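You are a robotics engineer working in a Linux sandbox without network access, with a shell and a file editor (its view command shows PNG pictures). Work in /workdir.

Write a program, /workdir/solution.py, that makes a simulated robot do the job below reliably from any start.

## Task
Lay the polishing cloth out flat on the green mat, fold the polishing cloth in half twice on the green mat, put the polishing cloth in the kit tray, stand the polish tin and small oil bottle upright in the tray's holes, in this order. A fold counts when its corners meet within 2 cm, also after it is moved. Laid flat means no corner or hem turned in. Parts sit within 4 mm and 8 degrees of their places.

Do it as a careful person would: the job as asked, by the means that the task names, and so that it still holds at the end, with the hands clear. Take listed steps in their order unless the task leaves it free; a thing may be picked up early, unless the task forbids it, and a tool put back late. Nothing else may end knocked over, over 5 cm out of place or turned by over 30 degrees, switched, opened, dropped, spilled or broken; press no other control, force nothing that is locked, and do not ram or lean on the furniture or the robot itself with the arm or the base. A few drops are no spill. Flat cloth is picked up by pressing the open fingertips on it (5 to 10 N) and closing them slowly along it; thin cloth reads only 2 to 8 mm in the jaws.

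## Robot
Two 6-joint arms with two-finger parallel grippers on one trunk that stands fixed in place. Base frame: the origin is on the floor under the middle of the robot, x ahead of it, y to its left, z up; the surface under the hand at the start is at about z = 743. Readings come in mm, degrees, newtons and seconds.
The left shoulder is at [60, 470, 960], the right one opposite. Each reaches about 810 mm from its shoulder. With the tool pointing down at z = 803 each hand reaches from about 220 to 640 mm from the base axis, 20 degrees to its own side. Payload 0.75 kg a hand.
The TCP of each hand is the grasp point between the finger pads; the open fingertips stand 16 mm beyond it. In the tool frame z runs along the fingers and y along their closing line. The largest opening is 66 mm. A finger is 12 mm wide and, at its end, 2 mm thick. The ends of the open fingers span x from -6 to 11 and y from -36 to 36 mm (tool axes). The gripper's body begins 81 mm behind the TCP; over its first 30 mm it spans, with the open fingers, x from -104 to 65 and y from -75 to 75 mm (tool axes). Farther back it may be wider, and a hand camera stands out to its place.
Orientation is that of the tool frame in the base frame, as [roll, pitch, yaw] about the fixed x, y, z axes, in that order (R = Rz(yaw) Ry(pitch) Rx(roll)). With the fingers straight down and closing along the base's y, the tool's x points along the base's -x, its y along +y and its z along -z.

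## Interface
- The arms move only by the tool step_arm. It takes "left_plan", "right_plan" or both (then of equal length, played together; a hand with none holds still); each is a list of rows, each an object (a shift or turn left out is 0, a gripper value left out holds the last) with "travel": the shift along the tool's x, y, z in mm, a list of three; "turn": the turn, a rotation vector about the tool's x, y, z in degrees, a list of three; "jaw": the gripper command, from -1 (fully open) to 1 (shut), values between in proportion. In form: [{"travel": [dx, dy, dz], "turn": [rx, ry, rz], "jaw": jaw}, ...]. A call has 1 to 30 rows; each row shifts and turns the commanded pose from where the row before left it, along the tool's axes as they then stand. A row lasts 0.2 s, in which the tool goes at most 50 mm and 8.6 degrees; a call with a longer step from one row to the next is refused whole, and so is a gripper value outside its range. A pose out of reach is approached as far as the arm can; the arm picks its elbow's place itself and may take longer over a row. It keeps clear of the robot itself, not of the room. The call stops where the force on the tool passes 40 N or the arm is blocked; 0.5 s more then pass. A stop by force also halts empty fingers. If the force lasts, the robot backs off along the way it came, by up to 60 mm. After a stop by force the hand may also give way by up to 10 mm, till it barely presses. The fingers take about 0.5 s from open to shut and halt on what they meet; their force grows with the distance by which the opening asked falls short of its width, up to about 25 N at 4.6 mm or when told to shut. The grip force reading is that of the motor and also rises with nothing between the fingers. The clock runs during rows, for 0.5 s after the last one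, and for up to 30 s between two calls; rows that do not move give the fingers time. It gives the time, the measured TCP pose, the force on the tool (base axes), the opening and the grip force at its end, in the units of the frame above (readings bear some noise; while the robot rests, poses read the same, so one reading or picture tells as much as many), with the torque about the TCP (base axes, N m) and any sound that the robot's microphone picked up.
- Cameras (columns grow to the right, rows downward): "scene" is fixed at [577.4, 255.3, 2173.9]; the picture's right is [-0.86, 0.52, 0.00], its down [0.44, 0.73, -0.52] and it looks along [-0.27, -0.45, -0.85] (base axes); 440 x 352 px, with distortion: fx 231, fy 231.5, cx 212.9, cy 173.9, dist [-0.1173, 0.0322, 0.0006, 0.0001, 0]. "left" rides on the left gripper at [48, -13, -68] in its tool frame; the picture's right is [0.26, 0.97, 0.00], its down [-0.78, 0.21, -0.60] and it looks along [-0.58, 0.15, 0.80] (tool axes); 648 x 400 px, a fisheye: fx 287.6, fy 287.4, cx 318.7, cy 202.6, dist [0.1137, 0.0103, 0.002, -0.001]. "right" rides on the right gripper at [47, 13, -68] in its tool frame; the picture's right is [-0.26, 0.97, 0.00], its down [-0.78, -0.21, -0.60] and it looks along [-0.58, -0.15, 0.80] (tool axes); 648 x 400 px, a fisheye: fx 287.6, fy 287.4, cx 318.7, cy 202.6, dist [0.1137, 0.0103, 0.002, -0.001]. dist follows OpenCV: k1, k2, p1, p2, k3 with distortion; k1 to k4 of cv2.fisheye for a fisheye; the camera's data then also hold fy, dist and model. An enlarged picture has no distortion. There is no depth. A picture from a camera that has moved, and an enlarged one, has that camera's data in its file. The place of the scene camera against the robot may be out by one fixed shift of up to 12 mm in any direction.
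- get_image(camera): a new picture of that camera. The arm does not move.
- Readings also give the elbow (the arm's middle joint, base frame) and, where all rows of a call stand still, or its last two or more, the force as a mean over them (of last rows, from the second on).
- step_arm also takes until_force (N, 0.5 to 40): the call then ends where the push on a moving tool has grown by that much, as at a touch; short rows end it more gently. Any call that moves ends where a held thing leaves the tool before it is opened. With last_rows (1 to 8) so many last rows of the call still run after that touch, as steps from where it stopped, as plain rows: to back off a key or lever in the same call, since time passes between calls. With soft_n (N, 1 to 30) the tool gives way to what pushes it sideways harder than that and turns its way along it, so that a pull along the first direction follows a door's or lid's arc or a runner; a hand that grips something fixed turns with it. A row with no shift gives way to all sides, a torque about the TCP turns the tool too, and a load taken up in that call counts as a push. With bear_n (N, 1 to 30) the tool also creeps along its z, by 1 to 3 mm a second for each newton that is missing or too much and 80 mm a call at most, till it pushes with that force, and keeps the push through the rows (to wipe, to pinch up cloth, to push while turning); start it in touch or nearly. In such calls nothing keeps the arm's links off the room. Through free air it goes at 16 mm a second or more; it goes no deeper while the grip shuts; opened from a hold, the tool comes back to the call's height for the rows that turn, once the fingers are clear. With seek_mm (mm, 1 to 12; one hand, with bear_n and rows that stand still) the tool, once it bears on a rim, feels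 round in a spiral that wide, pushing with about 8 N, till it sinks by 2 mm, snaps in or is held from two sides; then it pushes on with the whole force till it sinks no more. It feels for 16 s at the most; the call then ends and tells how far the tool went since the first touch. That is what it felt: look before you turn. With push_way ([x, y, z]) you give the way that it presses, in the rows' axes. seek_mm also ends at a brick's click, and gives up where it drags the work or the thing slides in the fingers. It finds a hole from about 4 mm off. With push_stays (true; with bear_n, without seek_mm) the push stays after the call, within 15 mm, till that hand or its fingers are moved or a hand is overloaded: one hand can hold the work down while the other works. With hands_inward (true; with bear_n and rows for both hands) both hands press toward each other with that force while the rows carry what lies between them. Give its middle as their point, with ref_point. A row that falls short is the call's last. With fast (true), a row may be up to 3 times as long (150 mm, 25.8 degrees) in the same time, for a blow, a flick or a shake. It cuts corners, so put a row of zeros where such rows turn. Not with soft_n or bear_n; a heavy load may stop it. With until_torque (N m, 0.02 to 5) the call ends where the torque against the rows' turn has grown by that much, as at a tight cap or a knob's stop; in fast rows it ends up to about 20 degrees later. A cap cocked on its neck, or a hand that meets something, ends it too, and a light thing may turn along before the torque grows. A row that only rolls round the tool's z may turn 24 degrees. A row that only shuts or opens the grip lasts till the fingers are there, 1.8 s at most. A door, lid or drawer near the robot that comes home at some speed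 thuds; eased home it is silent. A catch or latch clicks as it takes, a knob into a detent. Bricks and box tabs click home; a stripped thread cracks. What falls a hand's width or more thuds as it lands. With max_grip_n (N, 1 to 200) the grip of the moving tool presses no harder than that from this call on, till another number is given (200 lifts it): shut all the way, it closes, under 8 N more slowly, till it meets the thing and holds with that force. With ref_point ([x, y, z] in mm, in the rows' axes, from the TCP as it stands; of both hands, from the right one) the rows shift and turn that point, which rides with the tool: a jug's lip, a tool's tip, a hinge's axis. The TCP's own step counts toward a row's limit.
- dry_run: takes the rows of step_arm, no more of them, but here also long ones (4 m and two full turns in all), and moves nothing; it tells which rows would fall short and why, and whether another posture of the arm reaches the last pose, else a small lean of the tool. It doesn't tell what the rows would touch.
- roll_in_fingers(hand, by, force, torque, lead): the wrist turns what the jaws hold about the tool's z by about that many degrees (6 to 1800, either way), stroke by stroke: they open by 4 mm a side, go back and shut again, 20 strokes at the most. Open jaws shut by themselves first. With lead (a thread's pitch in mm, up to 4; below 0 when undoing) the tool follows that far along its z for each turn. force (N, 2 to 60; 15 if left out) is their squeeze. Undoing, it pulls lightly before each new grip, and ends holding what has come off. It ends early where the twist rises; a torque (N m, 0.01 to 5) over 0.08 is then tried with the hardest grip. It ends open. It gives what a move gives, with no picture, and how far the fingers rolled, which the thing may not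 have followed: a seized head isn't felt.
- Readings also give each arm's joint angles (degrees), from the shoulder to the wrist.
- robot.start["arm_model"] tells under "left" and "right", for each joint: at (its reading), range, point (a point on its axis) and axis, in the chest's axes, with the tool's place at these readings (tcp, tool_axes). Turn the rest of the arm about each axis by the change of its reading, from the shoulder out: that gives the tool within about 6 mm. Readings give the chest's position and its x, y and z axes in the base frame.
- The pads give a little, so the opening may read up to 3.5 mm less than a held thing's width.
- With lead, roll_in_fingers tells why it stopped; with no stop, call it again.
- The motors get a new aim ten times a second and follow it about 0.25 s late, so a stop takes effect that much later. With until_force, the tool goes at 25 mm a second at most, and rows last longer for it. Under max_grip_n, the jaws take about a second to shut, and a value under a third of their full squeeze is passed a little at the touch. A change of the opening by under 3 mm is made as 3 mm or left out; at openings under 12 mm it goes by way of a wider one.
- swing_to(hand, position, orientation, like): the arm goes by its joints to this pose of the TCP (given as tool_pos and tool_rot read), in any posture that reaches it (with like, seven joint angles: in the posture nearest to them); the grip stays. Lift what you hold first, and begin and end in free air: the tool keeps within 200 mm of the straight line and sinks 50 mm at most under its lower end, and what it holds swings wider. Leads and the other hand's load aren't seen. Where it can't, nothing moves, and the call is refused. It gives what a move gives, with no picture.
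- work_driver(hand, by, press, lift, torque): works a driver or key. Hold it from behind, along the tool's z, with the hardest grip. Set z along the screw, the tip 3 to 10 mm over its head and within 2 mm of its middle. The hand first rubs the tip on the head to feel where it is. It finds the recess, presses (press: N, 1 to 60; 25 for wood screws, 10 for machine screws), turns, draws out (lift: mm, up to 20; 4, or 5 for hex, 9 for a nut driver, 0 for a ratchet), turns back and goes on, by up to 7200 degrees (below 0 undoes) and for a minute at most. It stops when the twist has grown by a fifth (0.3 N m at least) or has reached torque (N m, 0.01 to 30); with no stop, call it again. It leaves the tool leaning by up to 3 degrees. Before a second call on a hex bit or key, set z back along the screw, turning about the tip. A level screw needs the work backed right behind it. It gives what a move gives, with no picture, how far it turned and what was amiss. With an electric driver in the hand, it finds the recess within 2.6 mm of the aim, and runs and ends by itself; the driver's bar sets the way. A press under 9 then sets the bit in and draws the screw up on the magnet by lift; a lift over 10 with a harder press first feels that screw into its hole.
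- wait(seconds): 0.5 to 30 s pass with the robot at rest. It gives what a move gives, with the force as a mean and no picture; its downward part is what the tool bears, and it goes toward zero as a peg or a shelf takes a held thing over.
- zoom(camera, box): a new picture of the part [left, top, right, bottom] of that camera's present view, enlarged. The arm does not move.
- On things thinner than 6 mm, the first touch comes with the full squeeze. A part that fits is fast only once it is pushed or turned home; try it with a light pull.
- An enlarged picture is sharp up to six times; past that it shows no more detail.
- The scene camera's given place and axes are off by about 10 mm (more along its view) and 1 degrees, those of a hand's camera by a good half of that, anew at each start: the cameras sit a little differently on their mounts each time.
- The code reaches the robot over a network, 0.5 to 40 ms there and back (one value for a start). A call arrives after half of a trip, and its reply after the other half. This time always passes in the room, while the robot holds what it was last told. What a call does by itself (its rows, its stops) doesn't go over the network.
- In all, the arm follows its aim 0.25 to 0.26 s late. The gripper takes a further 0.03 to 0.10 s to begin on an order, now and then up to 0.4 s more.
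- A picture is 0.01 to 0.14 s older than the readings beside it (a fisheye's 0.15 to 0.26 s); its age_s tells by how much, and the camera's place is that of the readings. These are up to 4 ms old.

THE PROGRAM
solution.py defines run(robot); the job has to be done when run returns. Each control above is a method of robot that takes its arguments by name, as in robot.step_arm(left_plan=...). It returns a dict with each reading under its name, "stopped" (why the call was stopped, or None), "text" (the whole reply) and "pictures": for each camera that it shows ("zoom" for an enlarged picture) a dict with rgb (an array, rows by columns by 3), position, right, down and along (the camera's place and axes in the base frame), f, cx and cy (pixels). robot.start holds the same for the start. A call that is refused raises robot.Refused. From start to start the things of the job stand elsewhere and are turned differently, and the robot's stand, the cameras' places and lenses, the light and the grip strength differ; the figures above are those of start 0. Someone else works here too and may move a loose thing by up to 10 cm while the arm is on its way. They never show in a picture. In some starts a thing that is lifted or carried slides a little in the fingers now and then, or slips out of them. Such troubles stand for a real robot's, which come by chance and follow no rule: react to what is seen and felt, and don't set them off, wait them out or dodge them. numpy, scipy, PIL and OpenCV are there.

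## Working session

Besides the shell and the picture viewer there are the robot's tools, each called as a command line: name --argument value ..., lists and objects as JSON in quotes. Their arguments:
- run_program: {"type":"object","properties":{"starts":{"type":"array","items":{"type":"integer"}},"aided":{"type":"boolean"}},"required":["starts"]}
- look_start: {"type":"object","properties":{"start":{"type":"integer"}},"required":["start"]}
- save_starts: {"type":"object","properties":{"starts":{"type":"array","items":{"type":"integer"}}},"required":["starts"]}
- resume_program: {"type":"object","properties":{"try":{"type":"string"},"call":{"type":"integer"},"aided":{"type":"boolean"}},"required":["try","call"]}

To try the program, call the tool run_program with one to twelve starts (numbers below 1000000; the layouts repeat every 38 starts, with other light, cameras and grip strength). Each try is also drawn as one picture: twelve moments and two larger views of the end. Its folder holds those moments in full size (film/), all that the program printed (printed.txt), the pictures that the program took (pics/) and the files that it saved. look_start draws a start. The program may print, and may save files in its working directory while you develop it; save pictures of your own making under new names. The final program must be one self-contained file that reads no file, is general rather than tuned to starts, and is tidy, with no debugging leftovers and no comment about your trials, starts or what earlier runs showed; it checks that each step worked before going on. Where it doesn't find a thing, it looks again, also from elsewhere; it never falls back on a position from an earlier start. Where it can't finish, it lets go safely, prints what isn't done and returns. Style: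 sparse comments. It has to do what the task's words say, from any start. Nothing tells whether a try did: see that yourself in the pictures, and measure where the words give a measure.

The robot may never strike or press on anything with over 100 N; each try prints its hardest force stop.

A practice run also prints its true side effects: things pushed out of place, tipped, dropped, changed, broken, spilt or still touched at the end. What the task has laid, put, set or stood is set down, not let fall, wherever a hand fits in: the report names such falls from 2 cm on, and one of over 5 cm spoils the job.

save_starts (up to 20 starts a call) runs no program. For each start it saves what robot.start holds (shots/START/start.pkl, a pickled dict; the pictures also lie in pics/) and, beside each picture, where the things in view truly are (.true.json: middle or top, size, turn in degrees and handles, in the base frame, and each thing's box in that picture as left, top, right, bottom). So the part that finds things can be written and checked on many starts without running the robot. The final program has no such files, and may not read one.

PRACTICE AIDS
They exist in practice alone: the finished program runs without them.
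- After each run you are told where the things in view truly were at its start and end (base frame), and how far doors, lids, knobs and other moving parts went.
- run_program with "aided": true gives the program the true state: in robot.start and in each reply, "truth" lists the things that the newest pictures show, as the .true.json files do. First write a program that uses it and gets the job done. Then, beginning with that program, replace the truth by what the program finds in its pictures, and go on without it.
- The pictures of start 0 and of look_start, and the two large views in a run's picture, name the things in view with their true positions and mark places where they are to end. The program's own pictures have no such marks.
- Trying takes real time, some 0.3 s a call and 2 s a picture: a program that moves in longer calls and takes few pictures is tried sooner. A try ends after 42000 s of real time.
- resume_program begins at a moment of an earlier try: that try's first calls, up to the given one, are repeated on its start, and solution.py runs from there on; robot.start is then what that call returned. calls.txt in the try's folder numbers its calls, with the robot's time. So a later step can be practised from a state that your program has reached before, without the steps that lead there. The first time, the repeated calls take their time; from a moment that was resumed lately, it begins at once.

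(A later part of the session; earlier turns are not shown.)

```bash
cd /workdir; cat src/f_cloth.py
```

```text
# ---------------------------------------------------------------- handling the cloth

def bar_poses(rows, grips):
    """Poses of hands that hold the ends of a line; rows: x, y, z, bearing, length, pitch."""
    rows = np.reshape(rows, (-1, 6))
    turns = rot_z(rows[:, 3]) @ turn_about(0, rows[:, 5])
    return {hand: frame(rows[:, :3] + SIDE[hand] * rows[:, 4:5] / 2 * turns[:, :, 0], turns @ grips[hand])
            for hand in HANDS}


class Fold:
    """How a fold is made: jaw gaps before and after the pinch, each hand's tilt over the cloth, and where it ends."""

    def __init__(self, gap, hold, tilts, size, place, ahead):
        self.gap, self.hold, self.tilts = gap, hold, dict(zip(HANDS, tilts))
        self.size, self.place, self.ahead = CLOTH * np.array(size), place, heading(ahead)
        self.outline = box_of((0, 0), self.size / 2)[:, :2] @ [self.ahead, perp(self.ahead)]


FOLDS = (Fold(31, 0, (0, 24), (0.5, 1), (-10, -45), 90), Fold(60, 5.2, (36, 36), (0.5, 0.5), (0, -45), 40))


class ClothWork:
    """Looks at the cloth, spreads it, folds it and packs it."""

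    TRIES = 16
    PINCH_GAP = 24.0
    # how far a pinch's middle lies inside the hem, and how far from a corner
    HEM_DEPTH = 4.5
    CREASE_DEPTH = 10.0
    EAR = 28.0
    # the way of a crease that is laid down: distance from its place, height
    DESCENT = [(175, 172), (140, 125), (45, 30), (0, 11)]

    def __init__(self, rig):
        self.rig = rig
        self.arms = rig.arms
        self.extent = box_of((0, 0), MAT_HALF - 40)

    def survey(self):
        """The cloth as both hands see it."""
        rig = self.rig
        for spare in (2, 1, 0):
            poses = {hand: arm.home for hand, arm in self.arms.items()}
            for hand in ("right", "left", "right"):
                pose = rig.lookout(hand, self.extent, partner=poses[OTHER[hand]])
                poses[hand] = poses[hand] if pose is None else pose
            rig.swing(poses, dict.fromkeys(HANDS, FULL_GAP))
            views = {hand: rig.look(hand) for hand in HANDS}
            centre = self.extent.mean(0)
            sheets = {hand: ClothMap(view, centre) for hand, view in views.items()}
            if min(sheet.area for sheet in sheets.values()) < 3000:
                self.extent = box_of(centre / 2, MAT_HALF + 60)
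                continue
            aimed, self.extent = self.extent, hull_of(Patch(list(sheets.values())).ring, 15)
            missed = max(rig.hidden(hand, poses[hand][None], self.extent, self.arms[OTHER[hand]].goal) for hand in HANDS)
            if missed == 0 or norm(hull_of(aimed, 0) - self.extent).mean() < 25 or not spare:
                return Patch([ClothMap(rig.zoom(hand, views[hand], hull_of(sheet.points(), 25)), centre)
                              for hand, sheet in sheets.items()])
        raise Failure("the polishing cloth was not found")

    def pinch_options(self, hand, point, inward, turn=0.0, tilt=None):
        """The poses for a pinch at a point with the jaws closing along inward, and their costs.

        The wrist is to have room for a turn afterwards. With a tilt asked for, the jaws keep square and level."""
        arm, yaw = self.arms[hand], bearing(inward) - 90
        skew, roll, leeway = (30, 1.5, 45) if tilt is None else (0, 0, 15)
        flips, skews, tilts = (a.ravel() for a in np.meshgrid([1, -1], np.arange(-skew, skew + 1, 10), np.arange(-42, 43, 6)))
        yaws = yaw + 90 * (1 - flips) + skews
        points = point + 4 * np.sign(tilts)[:, None] * heading(yaws)
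        poses = frame(np.c_[points, 1 + 6 * np.abs(np.sin(np.radians(tilts)))],
                      rot_vec(at(roll * heading(yaw), 0)) @ rot_z(yaws) @ rot_y(180 - tilts))
        twists = wrap(yaws - arm.outward(point)) + np.c_[[0, turn + arm.outward(point) + SIDE[hand] * 55]]
        costs = ((flips * tilts - (tilt or 0)) / leeway) ** 2 + (skews / 35) ** 2 + ((twists / 160) ** 8).sum(0)
        ok = self.rig.clear_above(hand, poses) & (arm.solve(poses)[:, 1] < arm.high[1] - 1.5)
        return poses[ok], costs[ok]

    def pair_option(self, aims):
        """The cost and the poses of the best pinch by both hands."""
        poses, costs = zip(*(self.pinch_options(hand, *aims[hand]) for hand in HANDS))
        left, right = (self.arms[hand].solve(T) for hand, T in zip(HANDS, poses))
        total = np.where(self.rig.apart({"left": left[:, None], "right": right}) > 14, np.add.outer(*costs), np.inf)
        if not np.isfinite(total).any():
            return np.inf, None
        return total.min(), {hand: T[i] for hand, T, i in zip(HANDS, poses, np.unravel_index(total.argmin(), total.shape))}

    def pinch(self, poses, edges, ways, gap=PINCH_GAP, hold=0.0, press=7.0):
        """Presses the open fingertips on hems and closes them; tells whether all hands hold some cloth.

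        Each hand has a point of its edge and the way inward, or a corner and also the way along the hem.
        A hand that fails tries again with a deeper bite."""
        rig, empty = self.rig, dict(poses)

        def above(height):
            return {hand: shifted(T, height * UP) for hand, T in empty.items()}

        rig.withdraw([hand for hand in HANDS if hand not in poses])
        rig.swing(above(65), dict.fromkeys(poses, gap))
        for deeper, roll in ((0, 0), (1, 3), (3, -3), (5, 1)):
            gap += deeper
            for hand, pose in empty.items():
                edge, inward = self.find_edge(hand, edges[hand], ways[hand]), ways[hand][0]
                empty[hand] = frame(pose[:3, 3] + at(edge - edges[hand] + deeper / 2 * inward, 0),
                                    rot_vec(at(-roll * perp(inward), 0)) @ pose[:3, :3])
                edges[hand] = edge
            rig.move(above(16), 70, dict.fromkeys(empty, gap), rest=1, close=True)
            rig.trim(empty)
            rig.move(above(0), 30, close=True)
            self.scoop(empty, ways, gap, hold, press)
            empty = {hand: T for hand, T in empty.items() if self.arms[hand].gap < 0.9}
            if not empty:
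                break
            rig.move({hand: shifted(self.arms[hand].target, -12 * UP) for hand in empty}, 50, close=True)
            rig.jaws(empty, [14, gap])
            rig.move({hand: [above(12)[hand], above(55)[hand]] for hand in empty}, 80, close=True)
        return not empty and self.holding(poses)

    def scoop(self, poses, ways, gap, hold, press):
        """Closes the jaws on the mat with the inner fingers all but standing still, and lifts the hands a little."""
        rig, share = self.rig, np.arange(1, 13) / 12
        strides = {hand: at(0.4 * gap * T[:2, 1] * np.round(T[:2, 1] @ ways[hand][0]), 0) for hand, T in poses.items()}
        joints = {hand: self.arms[hand].solve(np.array([shifted(T, k * strides[hand]) for k in share])) for hand, T in poses.items()}
        rig.jaws(poses, [gap] * 2, [press / 2, press])
        rig.follow(joints, dict.fromkeys(poses, gap + (hold - gap) * share[1::2].repeat(2)), press)
        rig.jaws(poses, [hold] * 3, [press, press, 0])
        rig.move({hand: shifted(T, strides[hand] + 20 * UP) for hand, T in poses.items()}, 60, close=True)

    def find_edge(self, hand, guess, ways):
        """The hem or corner below a hand, where its own camera shows it; else the guess."""
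        sheet = ClothMap(self.rig.look(hand), guess)
        corner = sheet.corner(guess, ways, 20) if len(ways) == 2 else None
        guess = guess if corner is None else corner
        return guess + (sheet.border(guess + 24 * sum(ways[1:]), ways[0], 20) or 0) * ways[0]

    def holding(self, hands=HANDS):
        return all(0.3 < self.arms[hand].gap < 15 for hand in hands)

    def carry(self, ways, speed, ease=True):
        """Takes the hands along their ideal ways; tells whether they still hold the cloth."""
        return not self.rig.move(self.rig.steer(ways), speed, ease=ease) and self.holding(ways)

    def attempt(self, step, *arguments):
        """Runs a step and leaves the hands free, whatever comes of it; tells whether it worked."""
        try:
            return step(*arguments)
        except Failure as failure:
            print("Trying again:", failure)
            return False
        finally:
            self.let_down()

    def let_down(self):
        """Draws what the hands still hold out on the mat, and frees them."""
        holders = [hand for hand in HANDS if self.holding([hand])]
        shut = [hand for hand in HANDS if hand not in holders and self.arms[hand].gap < 15]
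        if shut:
            self.rig.jaws(shut, [self.PINCH_GAP])
        if holders:
            self.rig.withdraw([hand for hand in HANDS if hand not in holders])
            middle = np.mean([self.arms[hand].target[:3, 3] for hand in holders], 0)
            end = self.place + [-120, 170 * np.mean([SIDE[hand] for hand in holders])]
            shift = at((end - middle[:2]) * min(middle[2] / 250, 1), 15 - middle[2])
            with contextlib.suppress(Failure):
                self.carry({hand: shifted(self.arms[hand].target, shift) for hand in holders}, 120)
            self.release(holders, -np.eye(2)[0] * (middle[2] > 50))
        if holders or shut:
            self.extent = box_of((0, 0), MAT_HALF - 40)

    def release(self, hands, onward):
        """Opens the jaws, keeping the lower fingertip at its height, and draws them off the cloth."""
        rig = self.rig
        poses = {hand: self.arms[hand].target for hand in hands}
        gaps = np.array([14, 20, 26, 26, 26])
        rig.follow({hand: self.arms[hand].solve(np.array([shifted(T, at(onward * gap / 5, 1 + gap / 2 * abs(T[2, 1]))) for gap in gaps]))
                    for hand, T in poses.items()}, dict.fromkeys(hands, gaps))
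        rig.move(rig.steer({hand: [shifted(self.arms[hand].target, at(26 * onward, z)) for z in (3, 60)] for hand in hands}), 70, close=True)

    @property
    def place(self):
        """Where the open cloth's middle belongs."""
        free = MAT_HALF - CLOTH / 2
        return np.clip(self.rig.front + [25, 25], 24 - free, free - 15)

    @property
    def bar(self):
        """The line between the hands, as a row for bar_poses."""
        left, right = (self.arms[hand].target[:3, 3] for hand in HANDS)
        return np.r_[(left + right) / 2, 90 + wrap(bearing(left - right) - 90), norm(left - right), 0]

    def hem_pinch(self, views, shunned):
        """The pinch of the best stretch of hem at both ends, how the hands sit on it, and its length."""
        choices = []
        for spots in views:
            first, last, length, worth = spots.runs()
            fresh = np.prod([1 - 0.6 * (norm(spots.points - p) < 15) for p in [(1e3, 1e3), *shunned]], 0)
            ease = {hand: fresh * np.interp(norm(spots.points - arm.root), [590, 660, 715], [1, 0.85, 0])
                    for hand, arm in self.arms.items()}
            for sense, ends in ((1, (first, last)), (-1, (last, first))):
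                turns = wrap(90 - bearing(spots.points[ends[0]] - spots.points[ends[1]]))
                score = worth * ease["left"][ends[0]] * ease["right"][ends[1]] * np.interp(np.abs(turns), [0, 95, 120], [1, 0.85, 0])
                for _ in range(5):
                    k = np.argmax(score)
                    holds = {hand: spots.hold(i[k], sense * SIDE[hand]) for hand, i in zip(HANDS, ends)}
                    choices.append((score[k], sense, holds, length[k]))
                    score = score * (np.abs(first - first[k]) + np.abs(last - last[k]) > 8)
        for score, sense, holds, length in sorted(choices, key=lambda choice: -choice[0]):
            edges, ways = ({hand: hold[k] for hand, hold in holds.items()} for k in (0, 1))
            yaws = {hand: bearing(sense * perp(ways[hand][0])) for hand in HANDS}
            cost, poses = self.pair_option({
                hand: (edges[hand] + [self.HEM_DEPTH, self.EAR][:len(ways[hand])] @ ways[hand], ways[hand][0], wrap(90 - yaw))
                for hand, yaw in yaws.items()})
            if cost < 2.5 and score > 0.02:
                return poses, edges, ways, {hand: rot_z(-yaws[hand]) @ T[:3, :3] for hand, T in poses.items()}, length
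        return None

    def lay_out(self, poses, edges, ways, grips, length):
        """Hangs the cloth by a hem, draws that taut, and lays the cloth down toward the robot."""
        if not self.pinch(poses, edges, ways):
            return False
        end = self.place - [CLOTH / 2 - 16, 0]
        first, span = self.bar, max(min(length, 270) - 20, self.bar[4] - 10)
        aside = max(abs(end[1] - arm.root[1]) for arm in self.arms.values()) - span / 2
        reach = np.sqrt(np.interp(span, [120, 250], [720, 755]) ** 2 - aside ** 2)
        start = np.array([min(end[0] + 410, self.arms["left"].root[0] + reach), end[1]])
        top = np.r_[start, CLOTH + 35, 90, span, 0]
        share = np.linspace(0, 1, 9)[1:, None] ** [1.8, 1, 0.7, 1, 1, 1]
        if not self.carry(bar_poses(first + share * (top - first), grips), 150):
            return False
        taut = span
        while span < taut + 10 and span < 400:
            span += 22
            if not self.carry(bar_poses([*top[:4], span, 0], grips), 60, False):
                return False
            taut = norm((self.arms["left"].pose - self.arms["right"].pose)[:3, 3])
        hang = np.hypot(CLOTH, CLOTH - min(taut + 20, CLOTH)) + max(taut - CLOTH, 0) / 2
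        way = [(start[0] - 5, min(hang + 5, top[2]), 0), (start[0] - 100, hang - 45, 0), (end[0] + 55, 32, -35), (end[0], 11, -35)]
        if not self.carry(bar_poses([(x, end[1], z, 90, taut + 2, pitch) for x, z, pitch in way], grips), 110):
            return False
        self.release(HANDS, np.array([-1.0, 0.0]))
        self.extent = box_of(self.place, [CLOTH / 2 + 15] * 2)
        return True

    def corner_pinch(self, views, shunned):
        """The best pinch by one hand, at a corner if there is one."""
        choices = []
        for spots, (hand, arm) in itertools.product(views, self.arms.items()):
            score = (0.02 + spots.grade) * (0.3 + ndimage.maximum_filter1d(spots.corner, 11, mode="wrap"))
            score *= np.prod([1 - 0.6 * (norm(spots.points - p) < 15) for p in [(1e3, 1e3), *shunned]], 0)
            score *= np.interp(norm(spots.points - arm.root), [400, 590, 700], [1, 0.9, 0])
            for i in np.argsort(-score)[:12:4]:
                poses, costs = self.pinch_options(hand, spots.points[i] + self.HEM_DEPTH * spots.inward[i], spots.inward[i])
                if len(poses):
                    choices.append((score[i], hand, poses[np.argmin(costs)], spots.points[i], spots.inward[[i]]))
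        if not choices:
            raise Failure("the polishing cloth is out of reach")
        return max(choices, key=lambda choice: choice[0])[1:]

    def trail(self, hand, pose, edge, ways, gap=PINCH_GAP):
        """Hangs the cloth from one hand and draws it out along the mat, to bring other hems to light."""
        if self.pinch({hand: pose}, {hand: edge}, {hand: ways}, gap=gap):
            arm = self.arms[hand]
            points = [at(edge, 250), at(arm.root + 700 * unit(self.place + [40, 0] - arm.root), 440),
                      at(self.place + [-90, SIDE[hand] * 150], 75)]
            self.carry({hand: [hand_pose(p, arm.outward(p)) for p in points]}, 150)

    def unpack(self, point, tray):
        """Takes the cloth out of the tray again, by a pinch near this point."""
        inside = np.clip((apply(np.linalg.inv(tray), at(point, 0)) - WELL)[:2], 45 - WELL_HALF, WELL_HALF - 45)
        point = apply(tray, WELL + at(inside, TRAY_FLOOR + 1))
        hand = self.rig.nearer(point)
        yaw = self.arms[hand].outward(point)
        with self.rig.touching("tray"):
            self.trail(hand, hand_pose(point, yaw), point[:2], heading([yaw + 90]), 44)

    def spread(self):
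        """Works the cloth till it lies flat on the mat."""
        shunned, areas = [], []
        for attempt in range(self.TRIES):
            patch = self.survey()
            if patch.unevenness < 1 + 0.03 * attempt and (np.abs(patch.ring) < MAT_HALF + 3).all():
                return patch
            views = [Spots(*patch.sheets), Spots(*patch.sheets[::-1])]
            areas.append(patch.area / CLOTH ** 2)
            stuck = len(areas) > 2 and max(areas[-2:]) < min(areas[-3] + 0.04, 0.75)
            plan = None if stuck else self.hem_pinch(views, shunned)
            if plan is None:
                plan = self.corner_pinch(views, shunned)
                self.attempt(self.trail, *plan)
                areas, shunned = [], [*shunned, plan[2]]
            elif self.attempt(self.lay_out, *plan):
                shunned = []
            else:
                areas, shunned = [], shunned + [T[:2, 3] for T in plan[0].values()]
        raise Failure("the polishing cloth could not be laid flat")

    def fold(self, patch, fold):
        """Lifts the cloth by the ends of the crease, so that the halves hang side by side, and lays them down."""
        side = np.argmax(patch.inward[:, 0])
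        edges, ways = ({hand: values[side - 2 + SIDE[hand]] for hand in HANDS} for values in (patch.middles, patch.inward[:, None]))
        _, poses = self.pair_option({hand: (edges[hand] + self.CREASE_DEPTH * ways[hand][0], patch.inward[side],
                                            bearing(fold.ahead), SIDE[hand] * fold.tilts[hand]) for hand in HANDS})
        if not poses or not self.pinch(poses, edges, ways, fold.gap, fold.hold, 3.5):
            return False
        first = self.bar
        grips = {hand: rot_z(-first[3]) @ T[:3, :3] for hand, T in poses.items()}
        free = MAT_HALF - 12 - fold.outline.max(0)
        centre = np.clip(self.rig.front + fold.place, -free, free)
        rows = [(*first[:2], 120, *first[3:])]
        rows += [(*centre + (short - CLOTH / 4 + 16) * fold.ahead, z, bearing(fold.ahead) + 90, first[4] + 1, -35)
                 for short, z in self.DESCENT]
        if not self.carry(bar_poses(rows[:2], grips), 90) or not self.carry(bar_poses(rows[2:], grips), 60):
            return False
        self.release(HANDS, -fold.ahead)
        self.extent = hull_of(centre + fold.outline, 20)
        return True

    def pack(self, patch, tray):
        """Draws the folded cloth by the middle of its last fold over the tray's rim into the well."""
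        rig, well = self.rig, apply(tray, WELL)[:2]
        hand = rig.nearer(well)
        side = np.argmin(patch.inward @ (well - patch.centre))
        edge, inward = patch.middles[side], patch.inward[side]
        poses, costs = self.pinch_options(hand, edge + 4 * inward, inward, 50, 0)
        if not len(poses) or not self.pinch({hand: poses[np.argmin(costs)]}, {hand: edge}, {hand: inward[None]}, gap=36):
            return False
        grip = rot_z(-bearing(-inward)) @ self.arms[hand].target[:3, :3]
        across = tray[:2, 1] * np.sign(tray[:2, 1] @ -inward)
        bends = np.array([patch.centre, patch.centre - 25 * inward, well - 220 * across, well - 120 * across, well])
        track = BPoly(bends[:, None], [0, 1])
        share = np.linspace(0, 1, 12)[1:]
        ahead = unit(track(share, 1))
        points = track(share) + (norm(edge - patch.centre) - 14) * ahead
        heights = np.interp((points - well) @ across, [-190, -135, -40, 45], [35, TRAY_TOP + 33, TRAY_TOP + 28, TRAY_FLOOR + 16])
        with rig.touching("tray"):
            laid = self.carry({hand: frame(np.c_[points, heights], rot_z(bearing(ahead)) @ grip)}, 70)
            self.release([hand], 0.4 * across)
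        return laid
```

```bash
cd /workdir; cat src/c_view.py src/d_rig.py
```

```text
# ---------------------------------------------------------------- pictures

MAT_CHROMA = np.array([0.52, 0.29])


def camera_frame(picture):
    u, _, v = np.linalg.svd(np.array([picture[k] for k in ("right", "down", "along")], float).T)
    return frame(picture["position"], u @ v)


def disc(radius):
    size = 2 * int(round(radius)) + 1
    return cv2.getStructuringElement(cv2.MORPH_ELLIPSE, (size, size))


def shrink(mask, radius):
    return cv2.erode(mask.astype(np.uint8), disc(radius)) > 0


def grow(mask, radius):
    return cv2.dilate(mask.astype(np.uint8), disc(radius)) > 0


def blur(image, sigma):
    return cv2.GaussianBlur(image.astype(np.float32), (0, 0), sigma)


class Lens:
    def __init__(self, picture):
        self.size = np.array(picture["rgb"].shape[1::-1])
        self.focal = np.array([picture["f"], picture.get("fy", picture["f"])])
        self.centre = np.array([picture["cx"], picture["cy"]]) - 0.5
        self.angles = np.linspace(0, 1.45, 3000)
        k = picture.get("dist", np.zeros(5))
        if picture.get("model") == "fisheye":
            self.radii = self.angles * np.polyval([*k[3::-1], 1], self.angles ** 2)
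        else:
            r = np.tan(self.angles)
            self.radii = np.maximum.accumulate(r * np.polyval([k[4], k[1], k[0], 1], r * r))

    def pixels(self, points):
        angle = np.arctan2(norm(points[..., :2]), points[..., 2])
        radius = np.interp(angle, self.angles, self.radii)
        return unit(points[..., :2]) * radius[..., None] * self.focal + self.centre

    def rays(self, pixels):
        flat = (np.asarray(pixels, float) - self.centre) / self.focal
        angle = np.interp(norm(flat), self.radii, self.angles)[..., None]
        return np.concatenate([unit(flat) * np.sin(angle), np.cos(angle)], -1)


class View:
    """A picture with its camera's pose and its colours as logs of green over red and blue."""

    def __init__(self, picture, pose, cast=None):
        self.rgb = np.asarray(picture["rgb"])
        self.lens = Lens(picture)
        self.pose = pose
        logs = np.log(blur(self.rgb, 0.9) + 3)
        self.light = logs[..., 1]
        chroma = self.light[..., None] - logs[..., ::2]
        sample = chroma[::3, ::3][self.light[::3, ::3] > 3.6] - MAT_CHROMA
        if cast is None:
            green = sample[(np.abs(sample.sum(1)) < 0.24) & (np.abs(sample[:, 0] - sample[:, 1]) < 0.8)]
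            cast = np.median(green, 0) if len(green) > 300 else np.zeros(2)
        self.cast = cast
        for radius in (0.12, 0.08):
            near = sample[norm(sample - self.cast) < radius]
            if len(near) > 1000:
                self.cast = np.median(near, 0)
        chroma = chroma - self.cast.astype(np.float32)
        self.over_red, self.over_blue = chroma[..., 0], chroma[..., 1]
        self.mat = (norm(chroma - MAT_CHROMA) < 0.17) & (self.light > 3.3)

    def project(self, points):
        return self.lens.pixels(apply(np.linalg.inv(self.pose), points))

    def sample(self, layer, points):
        index = np.moveaxis(self.project(points)[..., ::-1], -1, 0)
        return ndimage.map_coordinates(layer, index, order=1, mode="nearest")

    def ground(self, pixels, z=0.0):
        """Where the pixels' rays meet the level z."""
        d = self.lens.rays(pixels) @ self.pose[:3, :3].T
        return self.pose[:3, 3] + d * ((z - self.pose[2, 3]) / np.minimum(d[..., 2], -1e-3))[..., None]


def grid_points(view):
    """Points on the mat's printed lines: pixels, normals and weights."""
    grey = blur(np.log(view.rgb.sum(2, dtype=np.float32) + 10), 1.5)
    gy, gx = np.gradient(grey)
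    gxy, gxx = np.gradient(gx)
    gyy = np.gradient(gy, axis=0)
    spread = np.hypot(gxx - gyy, 2 * gxy)
    curve = (spread - gxx - gyy) / 2
    strength = np.minimum(curve, spread)
    normal = heading(np.degrees(np.arctan2(-2 * gxy, gyy - gxx)) / 2)
    offset = (gx * normal[..., 0] + gy * normal[..., 1]) / np.maximum(curve, 1e-6)
    keep = shrink(grow(view.mat, 1), 5) & (np.abs(offset) < 0.6) & (strength > 0)
    keep[:3] = keep[-3:] = keep[:, :3] = keep[:, -3:] = False
    if keep.sum() < 300:
        return None
    keep &= strength > np.percentile(strength[keep], 55)
    pixels = np.argwhere(keep)[:, ::-1] + normal[keep] * offset[keep][:, None]
    return pixels, normal[keep], np.minimum(strength[keep] / np.percentile(strength[keep], 70), 1) ** 2


def fit_grid(view, shift_sigma, turn_sigma):
    """Camera pose and covariance that put the printed lines on the grid, up to whole cells."""
    found = grid_points(view)
    if found is None:
        return None
    pixels, normals, weights = found
    points = view.ground(pixels)
    along = np.abs(unit(view.ground(pixels + perp(normals)) - points))
    across = np.eye(3)[(along[:, 0] > along[:, 1]).astype(int)]
    scale = np.abs(((view.ground(pixels + normals) - points) * across).sum(1))
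    keep = ((along * across).sum(1) < 0.35) & (scale < 3)
    if keep.sum() < 250:
        return None
    pixels, weights, across, scale, points = (a[keep] for a in (pixels, weights, across, scale, points))
    rays = view.lens.rays(pixels)

    def off_line(p):
        d = ((p[:, :2] - GRID_ORIGIN) * across[:, :2]).sum(1)
        return (d + GRID_PITCH / 2) % GRID_PITCH - GRID_PITCH / 2

    seeds = points[::max(1, len(points) // 150), :2]
    distances = norm(seeds[:, None] - points[None, :, :2])
    window = np.exp(-0.5 * (distances / 28) ** 2) * weights
    phases = window @ (np.exp(2j * np.pi * off_line(points) / GRID_PITCH)[:, None] * across[:, :2])
    best = np.argmax(np.abs(phases).min(1) / np.sqrt(window.sum(1) + 10))
    pose = shifted(view.pose, at(-np.angle(phases[best]) / (2 * np.pi) * GRID_PITCH, 0))
    prior = np.diag([shift_sigma ** -2.0] * 3 + [turn_sigma ** -2.0] * 3)
    total = np.zeros(6)
    for radius, cut in zip((35, 35, 50, 50, 70, 70, 100, 100, 140, 190, 250, 350, 700, 700, 700),
                           (5, 4, 4, 3, 3, 3, 3, 2, 2, 2, 2, 2, 1, 0.5, 0.5)):
        d = rays @ pose[:3, :3].T
        reach = d * (-pose[2, 3] / np.minimum(d[:, 2:], -1e-3))
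        miss = off_line(pose[:3, 3] + reach)
        slope = across - UP * ((reach * across).sum(1) / reach[:, 2])[:, None]
        J = np.c_[slope, np.radians(np.cross(reach, slope))]
        w = np.clip(1 - (miss / (cut + 1.2 * scale)) ** 2, 0, 1) ** 2
        w *= 0.3 * weights * (distances[best] < radius) / (scale ** 2 + 0.1)
        information = J.T @ (J * w[:, None]) + prior
        step = -np.linalg.solve(information, J.T @ (w * miss) + prior @ total)
        total += step
        pose = frame(pose[:3, 3] + step[:3], rot_vec(step[3:]) @ pose[:3, :3])
    agree = (weights * np.cos(2 * np.pi * miss / GRID_PITCH)) @ across[:, :2]
    if (agree / (weights @ across[:, :2] + 10)).min() < 0.5:
        return None
    return pose, np.linalg.inv(information)


def fit_cells(view, pose, span):
    """Whole-cell shifts of the camera that fit the mat's edges about equally well."""
    v, u = np.mgrid[2:view.rgb.shape[0]:3, 2:view.rgb.shape[1]:3]
    d = view.lens.rays(np.stack([u, v], -1)) @ pose[:3, :3].T
    points = pose[:2, 3] - d[..., :2] * pose[2, 3] / np.minimum(d[..., 2:], -1e-3)
    near = np.abs(points).max(-1) < 400 + span
    bench = (view.over_blue < -0.02) & (view.over_red > 0.08) & (view.light > 4)
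    on, off = (points[shrink(mask, 2)[v, u] & near] for mask in (view.mat, bench))
    shifts = GRID_PITCH * np.arange(-(span // GRID_PITCH), span // GRID_PITCH + 1)

    def inside(p, slack):
        x, y = (np.abs(p[:, a] + shifts[:, None]) < MAT_HALF[a] + slack for a in (0, 1))
        return x.astype(np.float32) @ y.astype(np.float32).T

    wrong = len(on) - inside(on, 3) + inside(off, -3)
    if wrong.min() > 0.03 * len(on):
        return np.zeros((0, 2))
    return shifts[np.argwhere(wrong < wrong.min() + 8)]
# ---------------------------------------------------------------- moving and looking

class Rig:
    """Both arms and their cameras."""

    PLATE_EDGE = np.array([182.0, 0.0, 835.0])
    LEANS = np.moveaxis(np.mgrid[-90:91:6.0, -90:91:6.0], 0, -1)

    def __init__(self, robot):
        self.robot = robot
        self.arms = {hand: Arm(hand, robot.start) for hand in HANDS}
        self.lenses = {hand: Lens(robot.start["pictures"][hand]) for hand in HANDS}
        self.calibration = Calibration(self.arms)
        self.casts = {}
        self.things = {}
        self.at_rest = True

    @property
    def front(self):
        """The spot before the robot where both hands work best."""
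        return (self.arms["left"].root + self.arms["right"].root) / 2 + [370, 0]

    def nearer(self, point):
        return min(HANDS, key=lambda hand: norm(self.arms[hand].root - point[:2]))

    @contextlib.contextmanager
    def touching(self, name):
        """Lets the hands come close to this thing for a while."""
        thing = self.things.pop(name)
        try:
            yield
        finally:
            self.things[name] = thing

    def send(self, joints, gaps=None, **options):
        """Plays rows of joint commands; tells whether the robot stopped short of their end."""
        paths = {hand: np.vstack([self.arms[hand].command, rows]) for hand, rows in joints.items()}
        parts = np.ceil(leg_lengths({hand: self.arms[hand].tool(path) for hand, path in paths.items()}, 48, 8.2))
        marks = np.concatenate([[0], *(row + np.arange(1, count + 1) / count for row, count in enumerate(parts))])
        plans = {}
        for hand, path in paths.items():
            tools = self.arms[hand].tool(np.transpose([np.interp(marks, np.arange(len(path)), q) for q in path.T]))
            plans[hand] = [{"travel": step[:3, 3].round(6).tolist(), "turn": vec_rot(step[:3, :3]).round(6).tolist()}
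                           for step in np.linalg.inv(tools[:-1]) @ tools[1:]]
            if gaps and hand in gaps:
                openings = np.atleast_1d(gaps[hand])
                for row, gap in zip(plans[hand], np.interp(marks[1:] - 1, np.arange(len(openings)), openings)):
                    row["jaw"] = float(1 - 2 * gap / FULL_GAP)
            self.arms[hand].command = path[-1]
        for first in range(0, len(marks) - 1, 30):
            reply = self.read(self.robot.step_arm(
                **{hand + "_plan": plan[first:first + 30] for hand, plan in plans.items()}, **options))
            if reply["stopped"] or "out of reach" in reply["text"]:
                self.anchor(joints)
                return True
        return False

    def read(self, reply, at_rest=False):
        self.at_rest = at_rest
        for arm in self.arms.values():
            arm.read(reply)
        return reply

    def anchor(self, hands):
        """Holds the hands where they are, by a command that does not build on the ones before."""
        for hand in hands:
            arm = self.arms[hand]
            arm.goal, arm.lead = arm.joints.copy(), np.zeros(6)
            arm.command = arm.aim(arm.goal, 0)
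            tool = arm.tool(arm.command)
            angles = Rotation.from_matrix(tool[:3, :3]).as_euler("xyz", degrees=True)
            try:
                self.read(self.robot.swing_to(hand=hand, position=tool[:3, 3].tolist(),
                                              orientation=angles.tolist(), like=arm.posture))
            except self.robot.Refused:
                arm.command = arm.joints.copy()

    def follow(self, joints, gaps=None, press=0.0):
        """Follows joint paths; gaps and press may change from row to row."""
        return self.send({hand: [self.arms[hand].aim(*row) for row in zip(path, np.broadcast_to(press, len(path)))]
                          for hand, path in joints.items()}, gaps)

    def jaws(self, hands, gaps, press=0.0):
        """Takes the jaws through these gaps, with the hands standing still."""
        return self.follow({hand: [self.arms[hand].goal] * len(gaps) for hand in hands}, dict.fromkeys(hands, gaps), press)

    def room(self, hand, joints):
        """Clearance of an arm from the bench, the robot's own plate and the things about."""
        arm = self.arms[hand]
        balls = arm.balls(joints)
        plate = apply(arm.base, self.PLATE_EDGE)
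        gaps = [balls[..., 2:, 2] - arm.RADII[2:], norm(np.maximum((balls - plate)[..., ::2], 0)) - arm.RADII]
        for centre, half, top in self.things.values():
            outside = np.concatenate([np.abs(balls[..., :2] - centre) - half, balls[..., 2:] - top], -1)
            gaps.append(norm(np.maximum(outside, 0)) - arm.RADII)
        return np.concatenate(gaps, -1).min(-1)

    def apart(self, joints):
        """Clearance between the arms; one that is not named stands still."""
        left, right = (arm.balls(joints.get(hand, arm.goal)) for hand, arm in self.arms.items())
        gaps = norm(left[..., :, None, :] - right[..., None, :, :]) - Arm.RADII - Arm.RADII[:, None]
        return gaps.min((-1, -2))

    def feasible(self, poses, slack=0.0):
        """Which of the hands' poses are within reach and clear of everything."""
        joints = {hand: self.arms[hand].solve(T) for hand, T in poses.items()}
        ok = self.apart(joints) > 10 - 5 * slack
        for hand, T in poses.items():
            ok = ok & (self.arms[hand].margin(T) > -slack) & (self.room(hand, joints[hand]) > 6 - 3 * slack)
        return ok

    def clear_above(self, hand, poses):
        """Which poses the hand can go straight down to, with the other one at rest."""
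        away = {OTHER[hand]: self.arms[OTHER[hand]].home}
        return np.all([self.feasible({hand: shifted(poses, z * UP), **away}) for z in (-2, 65)], 0)

    def move(self, ways, speed=150.0, gaps=None, rest=0, ease=False, close=False):
        """Moves the hands together along straight lines through their lists of poses.

        A close move is a short one that is meant to come near things."""
        ways = {hand: [self.arms[hand].target, *np.reshape(way, (-1, 4, 4))] for hand, way in ways.items()}
        times = np.r_[0, np.cumsum(leg_lengths(ways, 0.2 * speed, 6))]
        count = int(np.ceil(times[-1])) + 3 * ease
        pace = np.minimum(np.minimum(np.arange(count), np.arange(count)[::-1]) + 1, 4 if ease else 1)
        ticks = np.r_[np.cumsum(pace) / pace.sum(), np.ones(rest)] * times[-1]
        poses = {hand: along(way, np.interp(ticks, times, np.arange(len(times)))) for hand, way in ways.items()}
        if not close and not self.feasible({hand: T[min(2, count - 1):] for hand, T in poses.items()}, slack=3).all():
            raise Failure("a move was out of reach or in the way of something")
        return self.follow({hand: self.arms[hand].solve(T) for hand, T in poses.items()}, gaps)

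    def settle(self, hand, pose, tolerance):
        """Comes down to a pose aslant, so that the joints' friction repeats, till the hand is there."""
        arm = self.arms[hand]
        for _ in range(4):
            self.move({hand: [shifted(pose, at(6 * heading(arm.outward(pose[:3, 3]) + 90), 14)), pose]}, 45, close=True)
            self.trim([hand])
            if norm((arm.pose - pose)[:2, 3]) < tolerance:
                return

    def seek(self, hand):
        """Lets the robot feel for a hole with what the hand holds."""
        self.send({hand: [self.arms[hand].command] * 3}, bear_n=6, seek_mm=5)
        self.anchor([hand])

    def strains(self, hand, ideal, partner=None):
        """Costs of a grid of leans from an ideal pose, and the grid's two axes.

        With the other hand's fingertips at partner, leaning about the line to it is cheap."""
        arm, point = self.arms[hand], ideal[:3, 3]
        line = heading(arm.outward(point)) if partner is None else (partner - point)[:2]
        axes = unit([at(line, 0), at(perp(line), 0)])
        poses = frame(point, rot_vec(self.LEANS.reshape(-1, 2) @ axes) @ ideal[:3, :3])
        joints = arm.solve(poses)
        if partner is None:
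            spare = self.apart({hand: joints}) - 20
        else:
            spare = norm(line) / 2 - 7 - ((arm.balls(joints) - point) @ axes[0] + arm.RADII)[:, :len(arm.BALLS)].max(1)
        short = np.maximum([4 - arm.margin(poses, roll=False), 6 - self.room(hand, joints) / 2, -spare / 2], 0).sum(0)
        costs = norm(self.LEANS / [70, 70 if partner is None else 40]) ** 2
        return costs + 0.3 * short.reshape(costs.shape) ** 2, axes

    def leaning(self, hand, ideals, partners):
        """Poses near the ideal ones that lean smoothly, and no more than reach and room need."""
        costs, axes = zip(*(self.strains(hand, T, partner) for T, partner in zip(ideals, partners)))
        size = len(self.LEANS)
        totals = [(norm(self.LEANS) / 16) ** 2 + costs[0]]
        steps = -(norm(self.LEANS[size // 2 - 2:size // 2 + 3, size // 2 - 2:size // 2 + 3]) / 16) ** 2
        for cost in costs[1:]:
            totals.append(ndimage.grey_erosion(totals[-1], structure=steps, mode="nearest") + cost)
        leans = []
        for total in totals[::-1]:
            step = (norm(self.LEANS - leans[-1]) / 16) ** 2 if leans else 0
            leans.append(self.LEANS.reshape(-1, 2)[np.argmin(total + step)])
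        leans = ndimage.gaussian_filter1d(leans[::-1], 0.7, axis=0, mode="nearest")
        poses = frame(ideals[:, :3, 3], rot_vec(np.einsum("ni,nij->nj", leans, axes)) @ ideals[:, :3, :3])
        return self.arms[hand].within_limits(poses)

    def steer(self, ways):
        """Close-set poses along lists of ideal poses, leant to stay within reach."""
        ways = {hand: [self.arms[hand].target, *np.reshape(way, (-1, 4, 4))] for hand, way in ways.items()}
        counts = np.ceil(leg_lengths(ways, 22, 8))
        marks = np.concatenate([leg + np.arange(1, count + 1) / count for leg, count in enumerate(counts)])
        ideals = {hand: along(way, marks) for hand, way in ways.items()}
        return {hand: self.leaning(hand, T, ideals[OTHER[hand]][:, :3, 3] if len(ways) == 2 else [None] * len(T))
                for hand, T in ideals.items()}

    def route(self, stages):
        """Joint paths through these stages, or None if they come too near something."""
        here = {hand: arm.goal for hand, arm in self.arms.items()}
        legs = []
        for stage in stages:
            count = 1
            for hand, end in stage.items():
                tools = self.arms[hand].chain(np.linspace(here[hand], end, 21))
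                steps = np.linalg.inv(tools[:-1]) @ tools[1:]
                count = max(count, norm(steps[:, :3, 3]).max() / 1.9, norm(vec_rot(steps[:, :3, :3])).max() / 0.31)
            ticks = np.cumsum(np.r_[0, np.ones(int(count + 0.4)), 0.5, 0.15])[:, None]
            legs.append({hand: q + (stage.get(hand, q) - q) * ticks / ticks[-1] for hand, q in here.items()})
            here.update(stage)
        moving = {hand for stage in stages for hand in stage}
        joints = {hand: np.vstack([legs[0][hand][:1], *(leg[hand][1:] for leg in legs)]) for hand in moving}
        checks = [(self.apart(joints), 25)]
        for hand, path in joints.items():
            checks += [(self.room(hand, path), 25), (self.arms[hand].place(path)[:, 2, 3], 100)]
        if any(gaps.min() < min(wanted, gaps[0] - 5, gaps[-1] - 5) for gaps, wanted in checks):
            return None
        return {hand: path[1:] for hand, path in joints.items()}

    def swing(self, poses, gaps=None, spare=1):
        """Moves the hands through free air by their joints, by a detour if need be."""
        ends = {hand: self.arms[hand].solve(pose) for hand, pose in poses.items()}
        homes = {hand: self.arms[hand].solve(self.arms[hand].home) for hand in poses}
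        singly = [{hand: end} for hand, end in ends.items()]
        plans = [[ends], singly, singly[::-1]]
        for share in (0.15, 0.3, 0.6, 1.0):
            plans.append([{hand: share * homes[hand] + (1 - share) * (self.arms[hand].goal + end) / 2
                           for hand, end in ends.items()}, ends])
        for order in itertools.permutations(poses):
            backs = [{hand: np.r_[self.arms[hand].goal[0], homes[hand][1:5], self.arms[hand].goal[5]]} for hand in order]
            fronts = {hand: np.r_[end[0], homes[hand][1:5], end[5]] for hand, end in ends.items()}
            plans.append([*backs, fronts, *singly])
        for detours in np.random.default_rng(0).normal([0, -15, 10, 0, 0, 0], [12, 10, 20, 10, 10, 30], (80, 2, 6)):
            plans.append([{hand: np.clip(end + detour, self.arms[hand].low, self.arms[hand].high)
                           for (hand, end), detour in zip(ends.items(), detours)}, ends])
        for stages in plans:
            joints = self.route(stages)
            if joints:
                if not self.follow(joints, gaps):
                    return self.trim(joints, 0.5)
                if spare:
                    return self.swing(poses, gaps, spare - 1)
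                raise Failure("an arm was stopped on its way")
        raise Failure("no clear way for the arms")

    def withdraw(self, hands=HANDS):
        """Raises the hands and takes them to their places of rest."""
        low = {hand: self.arms[hand] for hand in hands if self.arms[hand].target[2, 3] < 60}
        if low:
            self.move(self.steer({hand: shifted(arm.target, UP * (70 - arm.target[2, 3])) for hand, arm in low.items()}), close=True)
        away = {hand: self.arms[hand].home for hand in hands if not np.allclose(self.arms[hand].target, self.arms[hand].home, atol=1)}
        if away:
            self.swing(away)

    def trim(self, hands, share=1.0):
        """After a move in free air, makes up for what the hands fell short by."""
        for hand in hands:
            arm = self.arms[hand]
            arm.bias = np.clip(arm.bias + share * (arm.goal - arm.joints), -1.5, 1.5)

    def look(self, hand, learn=True):
        """A picture from a hand; where the mat is in it, the calibration learns from it."""
        arm = self.arms[hand]
        if not self.at_rest:
            self.read(self.robot.wait(seconds=0.5), at_rest=True)
        picture = self.robot.get_image(camera=hand)["pictures"][hand]
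        view = View(picture, arm.pose @ arm.eye, self.casts.get(hand))
        known = len(self.calibration.shots[hand])
        found = learn and fit_grid(view, *((15, 5) if known < 4 else (4, 1)))
        if not found:
            return view
        pose, covariance = found
        self.casts[hand] = view.cast
        shifts = fit_cells(view, pose, 300 if known < 1 else 60)
        strays = norm(shifts + pose[:2, 3] - view.pose[:2, 3])
        if len(shifts) == 1 and known < 4 or len(shifts) and known >= 3 and strays.min() < 7:
            view.pose = shifted(pose, at(shifts[np.argmin(strays)], 0))
            self.calibration.add(hand, view.pose, covariance)
            self.calibration.fit()
        return view

    def zoom(self, hand, view, points):
        """An enlarged picture of the part of a view, just taken, that holds these points."""
        pixels = view.project(points)
        low, high = np.maximum(pixels.min(0), 0), np.minimum(pixels.max(0), view.lens.size)
        if (high - low).min() < 10:
            return view
        picture = self.robot.zoom(camera=hand, box=[int(x) for x in (*low, *high)])["pictures"]["zoom"]
        return View(picture, view.pose, view.cast)

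    def viewpoint(self, hand, point, distance, yaw, slant, row=85):
        """Hand pose that shows the point in this picture row, looking along yaw at this slant."""
        arm, lens = self.arms[hand], self.lenses[hand]
        ray = arm.eye[:3, :3] @ lens.rays([lens.centre[0], row])
        right = unit(arm.eye[:3, 0] - ray * (ray @ arm.eye[:3, 0]))
        sight = hand_pose(point, yaw, slant)[..., :3, :3]
        R = sight @ np.array([np.cross(right, ray), right, ray])
        return frame(point - distance * sight[..., 2] - R @ arm.eye[:3, 3], R)

    def hidden(self, hand, poses, points, joints):
        """For each pose, the share of the points that its camera misses, with the other arm at joints."""
        arm, other, lens = self.arms[hand], self.arms[OTHER[hand]], self.lenses[hand]
        points = np.vstack([points, 0.4 * (points + np.roll(points, 1, 0)) + 0.2 * points.mean(0)])
        eyes = (poses @ arm.eye)[:, None, :3, 3]
        sights = unit(points - eyes)
        rays = sights @ poses[:, :3, :3]
        outside = (np.abs(lens.pixels(rays @ arm.eye[:3, :3]) - lens.size / 2) > lens.size / 2 - 6).any(-1)
        jaws = arm.eye[:3, 3] + rays * ((np.sign(rays[..., 1:2]) * 32 - arm.eye[1, 3]) / rays[..., 1:2])
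        fingers = (jaws[..., 2] < 3) & (np.abs(jaws[..., 0]) < 12 - 0.25 * jaws[..., 2])
        plate = apply(arm.base, self.PLATE_EDGE) - eyes
        ledge = sights[..., 0] * plate[..., 2] / sights[..., 2] < plate[..., 0]
        limbs = (norm(np.cross(other.balls(joints) - eyes[:, :, None], sights[:, :, None])) < other.RADII).any(-1)
        return (outside | fingers | ledge | limbs).mean(1)

    def lookout(self, hand, points, turn=0.0, partner=None):
        """A near and steep pose from which the hand sees the points, with the other hand at partner."""
        arm, other = self.arms[hand], self.arms[OTHER[hand]]
        centre = (points.min(0) + points.max(0)) / 2
        turns, slants, distances = (a.ravel() for a in np.mgrid[-45:46:15, 16:65:6, 220:561:40])
        poses = np.vstack([self.viewpoint(hand, centre, distances[:, None], arm.outward(centre) + turn + turns, slants, row)
                           for row in (90, 115, 140)])
        cost = np.tile(slants + 0.3 * np.abs(turns) + distances / 10, 3)
        partner = other.target if partner is None else partner
        joints = {hand: arm.solve(poses), other.hand: other.solve(partner)}
        ok = (arm.margin(poses) > 1) & (self.room(hand, joints[hand]) > 25) & (self.apart(joints) > 35)
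        if not ok.any():
            return None
        return poses[ok][np.argmin(cost[ok] + 250 * self.hidden(hand, poses[ok], points, joints[other.hand]))]

    def inspect(self, hand, points, turn=0.0):
        """Takes a hand to where it sees the points; returns an enlarged view of them, or None."""
        pose = self.lookout(hand, points, turn)
        if pose is None:
            return None
        self.swing({hand: pose}, {hand: FULL_GAP})
        return self.zoom(hand, self.look(hand), np.vstack([ring_of(p, 20, z) for p in points for z in (0, 60)]))

    def calibrate(self):
        """Looks at the mat from a spread of postures."""
        # x and y of the point looked at, distance, turn from the arm's direction, slant
        stations = [(0, 60, 450, 0, 22), (-40, 120, 380, 50, 15), (40, 130, 380, -45, 20),
                    (-120, 170, 260, 85, 15), (60, 180, 260, 0, 35), (-130, 170, 240, -70, 15),
                    (-140, 170, 230, 0, -12), (-60, 100, 420, 20, 10), (0, 150, 330, -20, 30),
                    (-100, 150, 300, 40, 25), (-80, 140, 300, -50, 5)]
        for x, y, distance, turn, slant in stations:
            poses = {}
            for hand, arm in self.arms.items():
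                point = np.array([x, SIDE[hand] * y, 0.0])
                options = self.viewpoint(hand, point, distance, arm.outward(point) + SIDE[hand] * turn,
                                         slant + np.arange(0, 30, 5))
                options = options[(arm.margin(options) > 0) & (self.room(hand, arm.solve(options)) > 15)]
                if len(options) and len(self.calibration.shots[hand]) < 7:
                    poses[hand] = options[0]
            if len(poses) == 2 and not self.feasible(poses):
                hand = min(HANDS, key=lambda h: -len(self.calibration.shots[h]))
                poses[hand] = self.arms[hand].home
            if poses and self.feasible(poses):
                self.swing(poses, dict.fromkeys(poses, FULL_GAP))
                for hand in poses:
                    self.look(hand)
        if min(len(shots) for shots in self.calibration.shots.values()) < 4:
            raise Failure("the green mat was not found")
```

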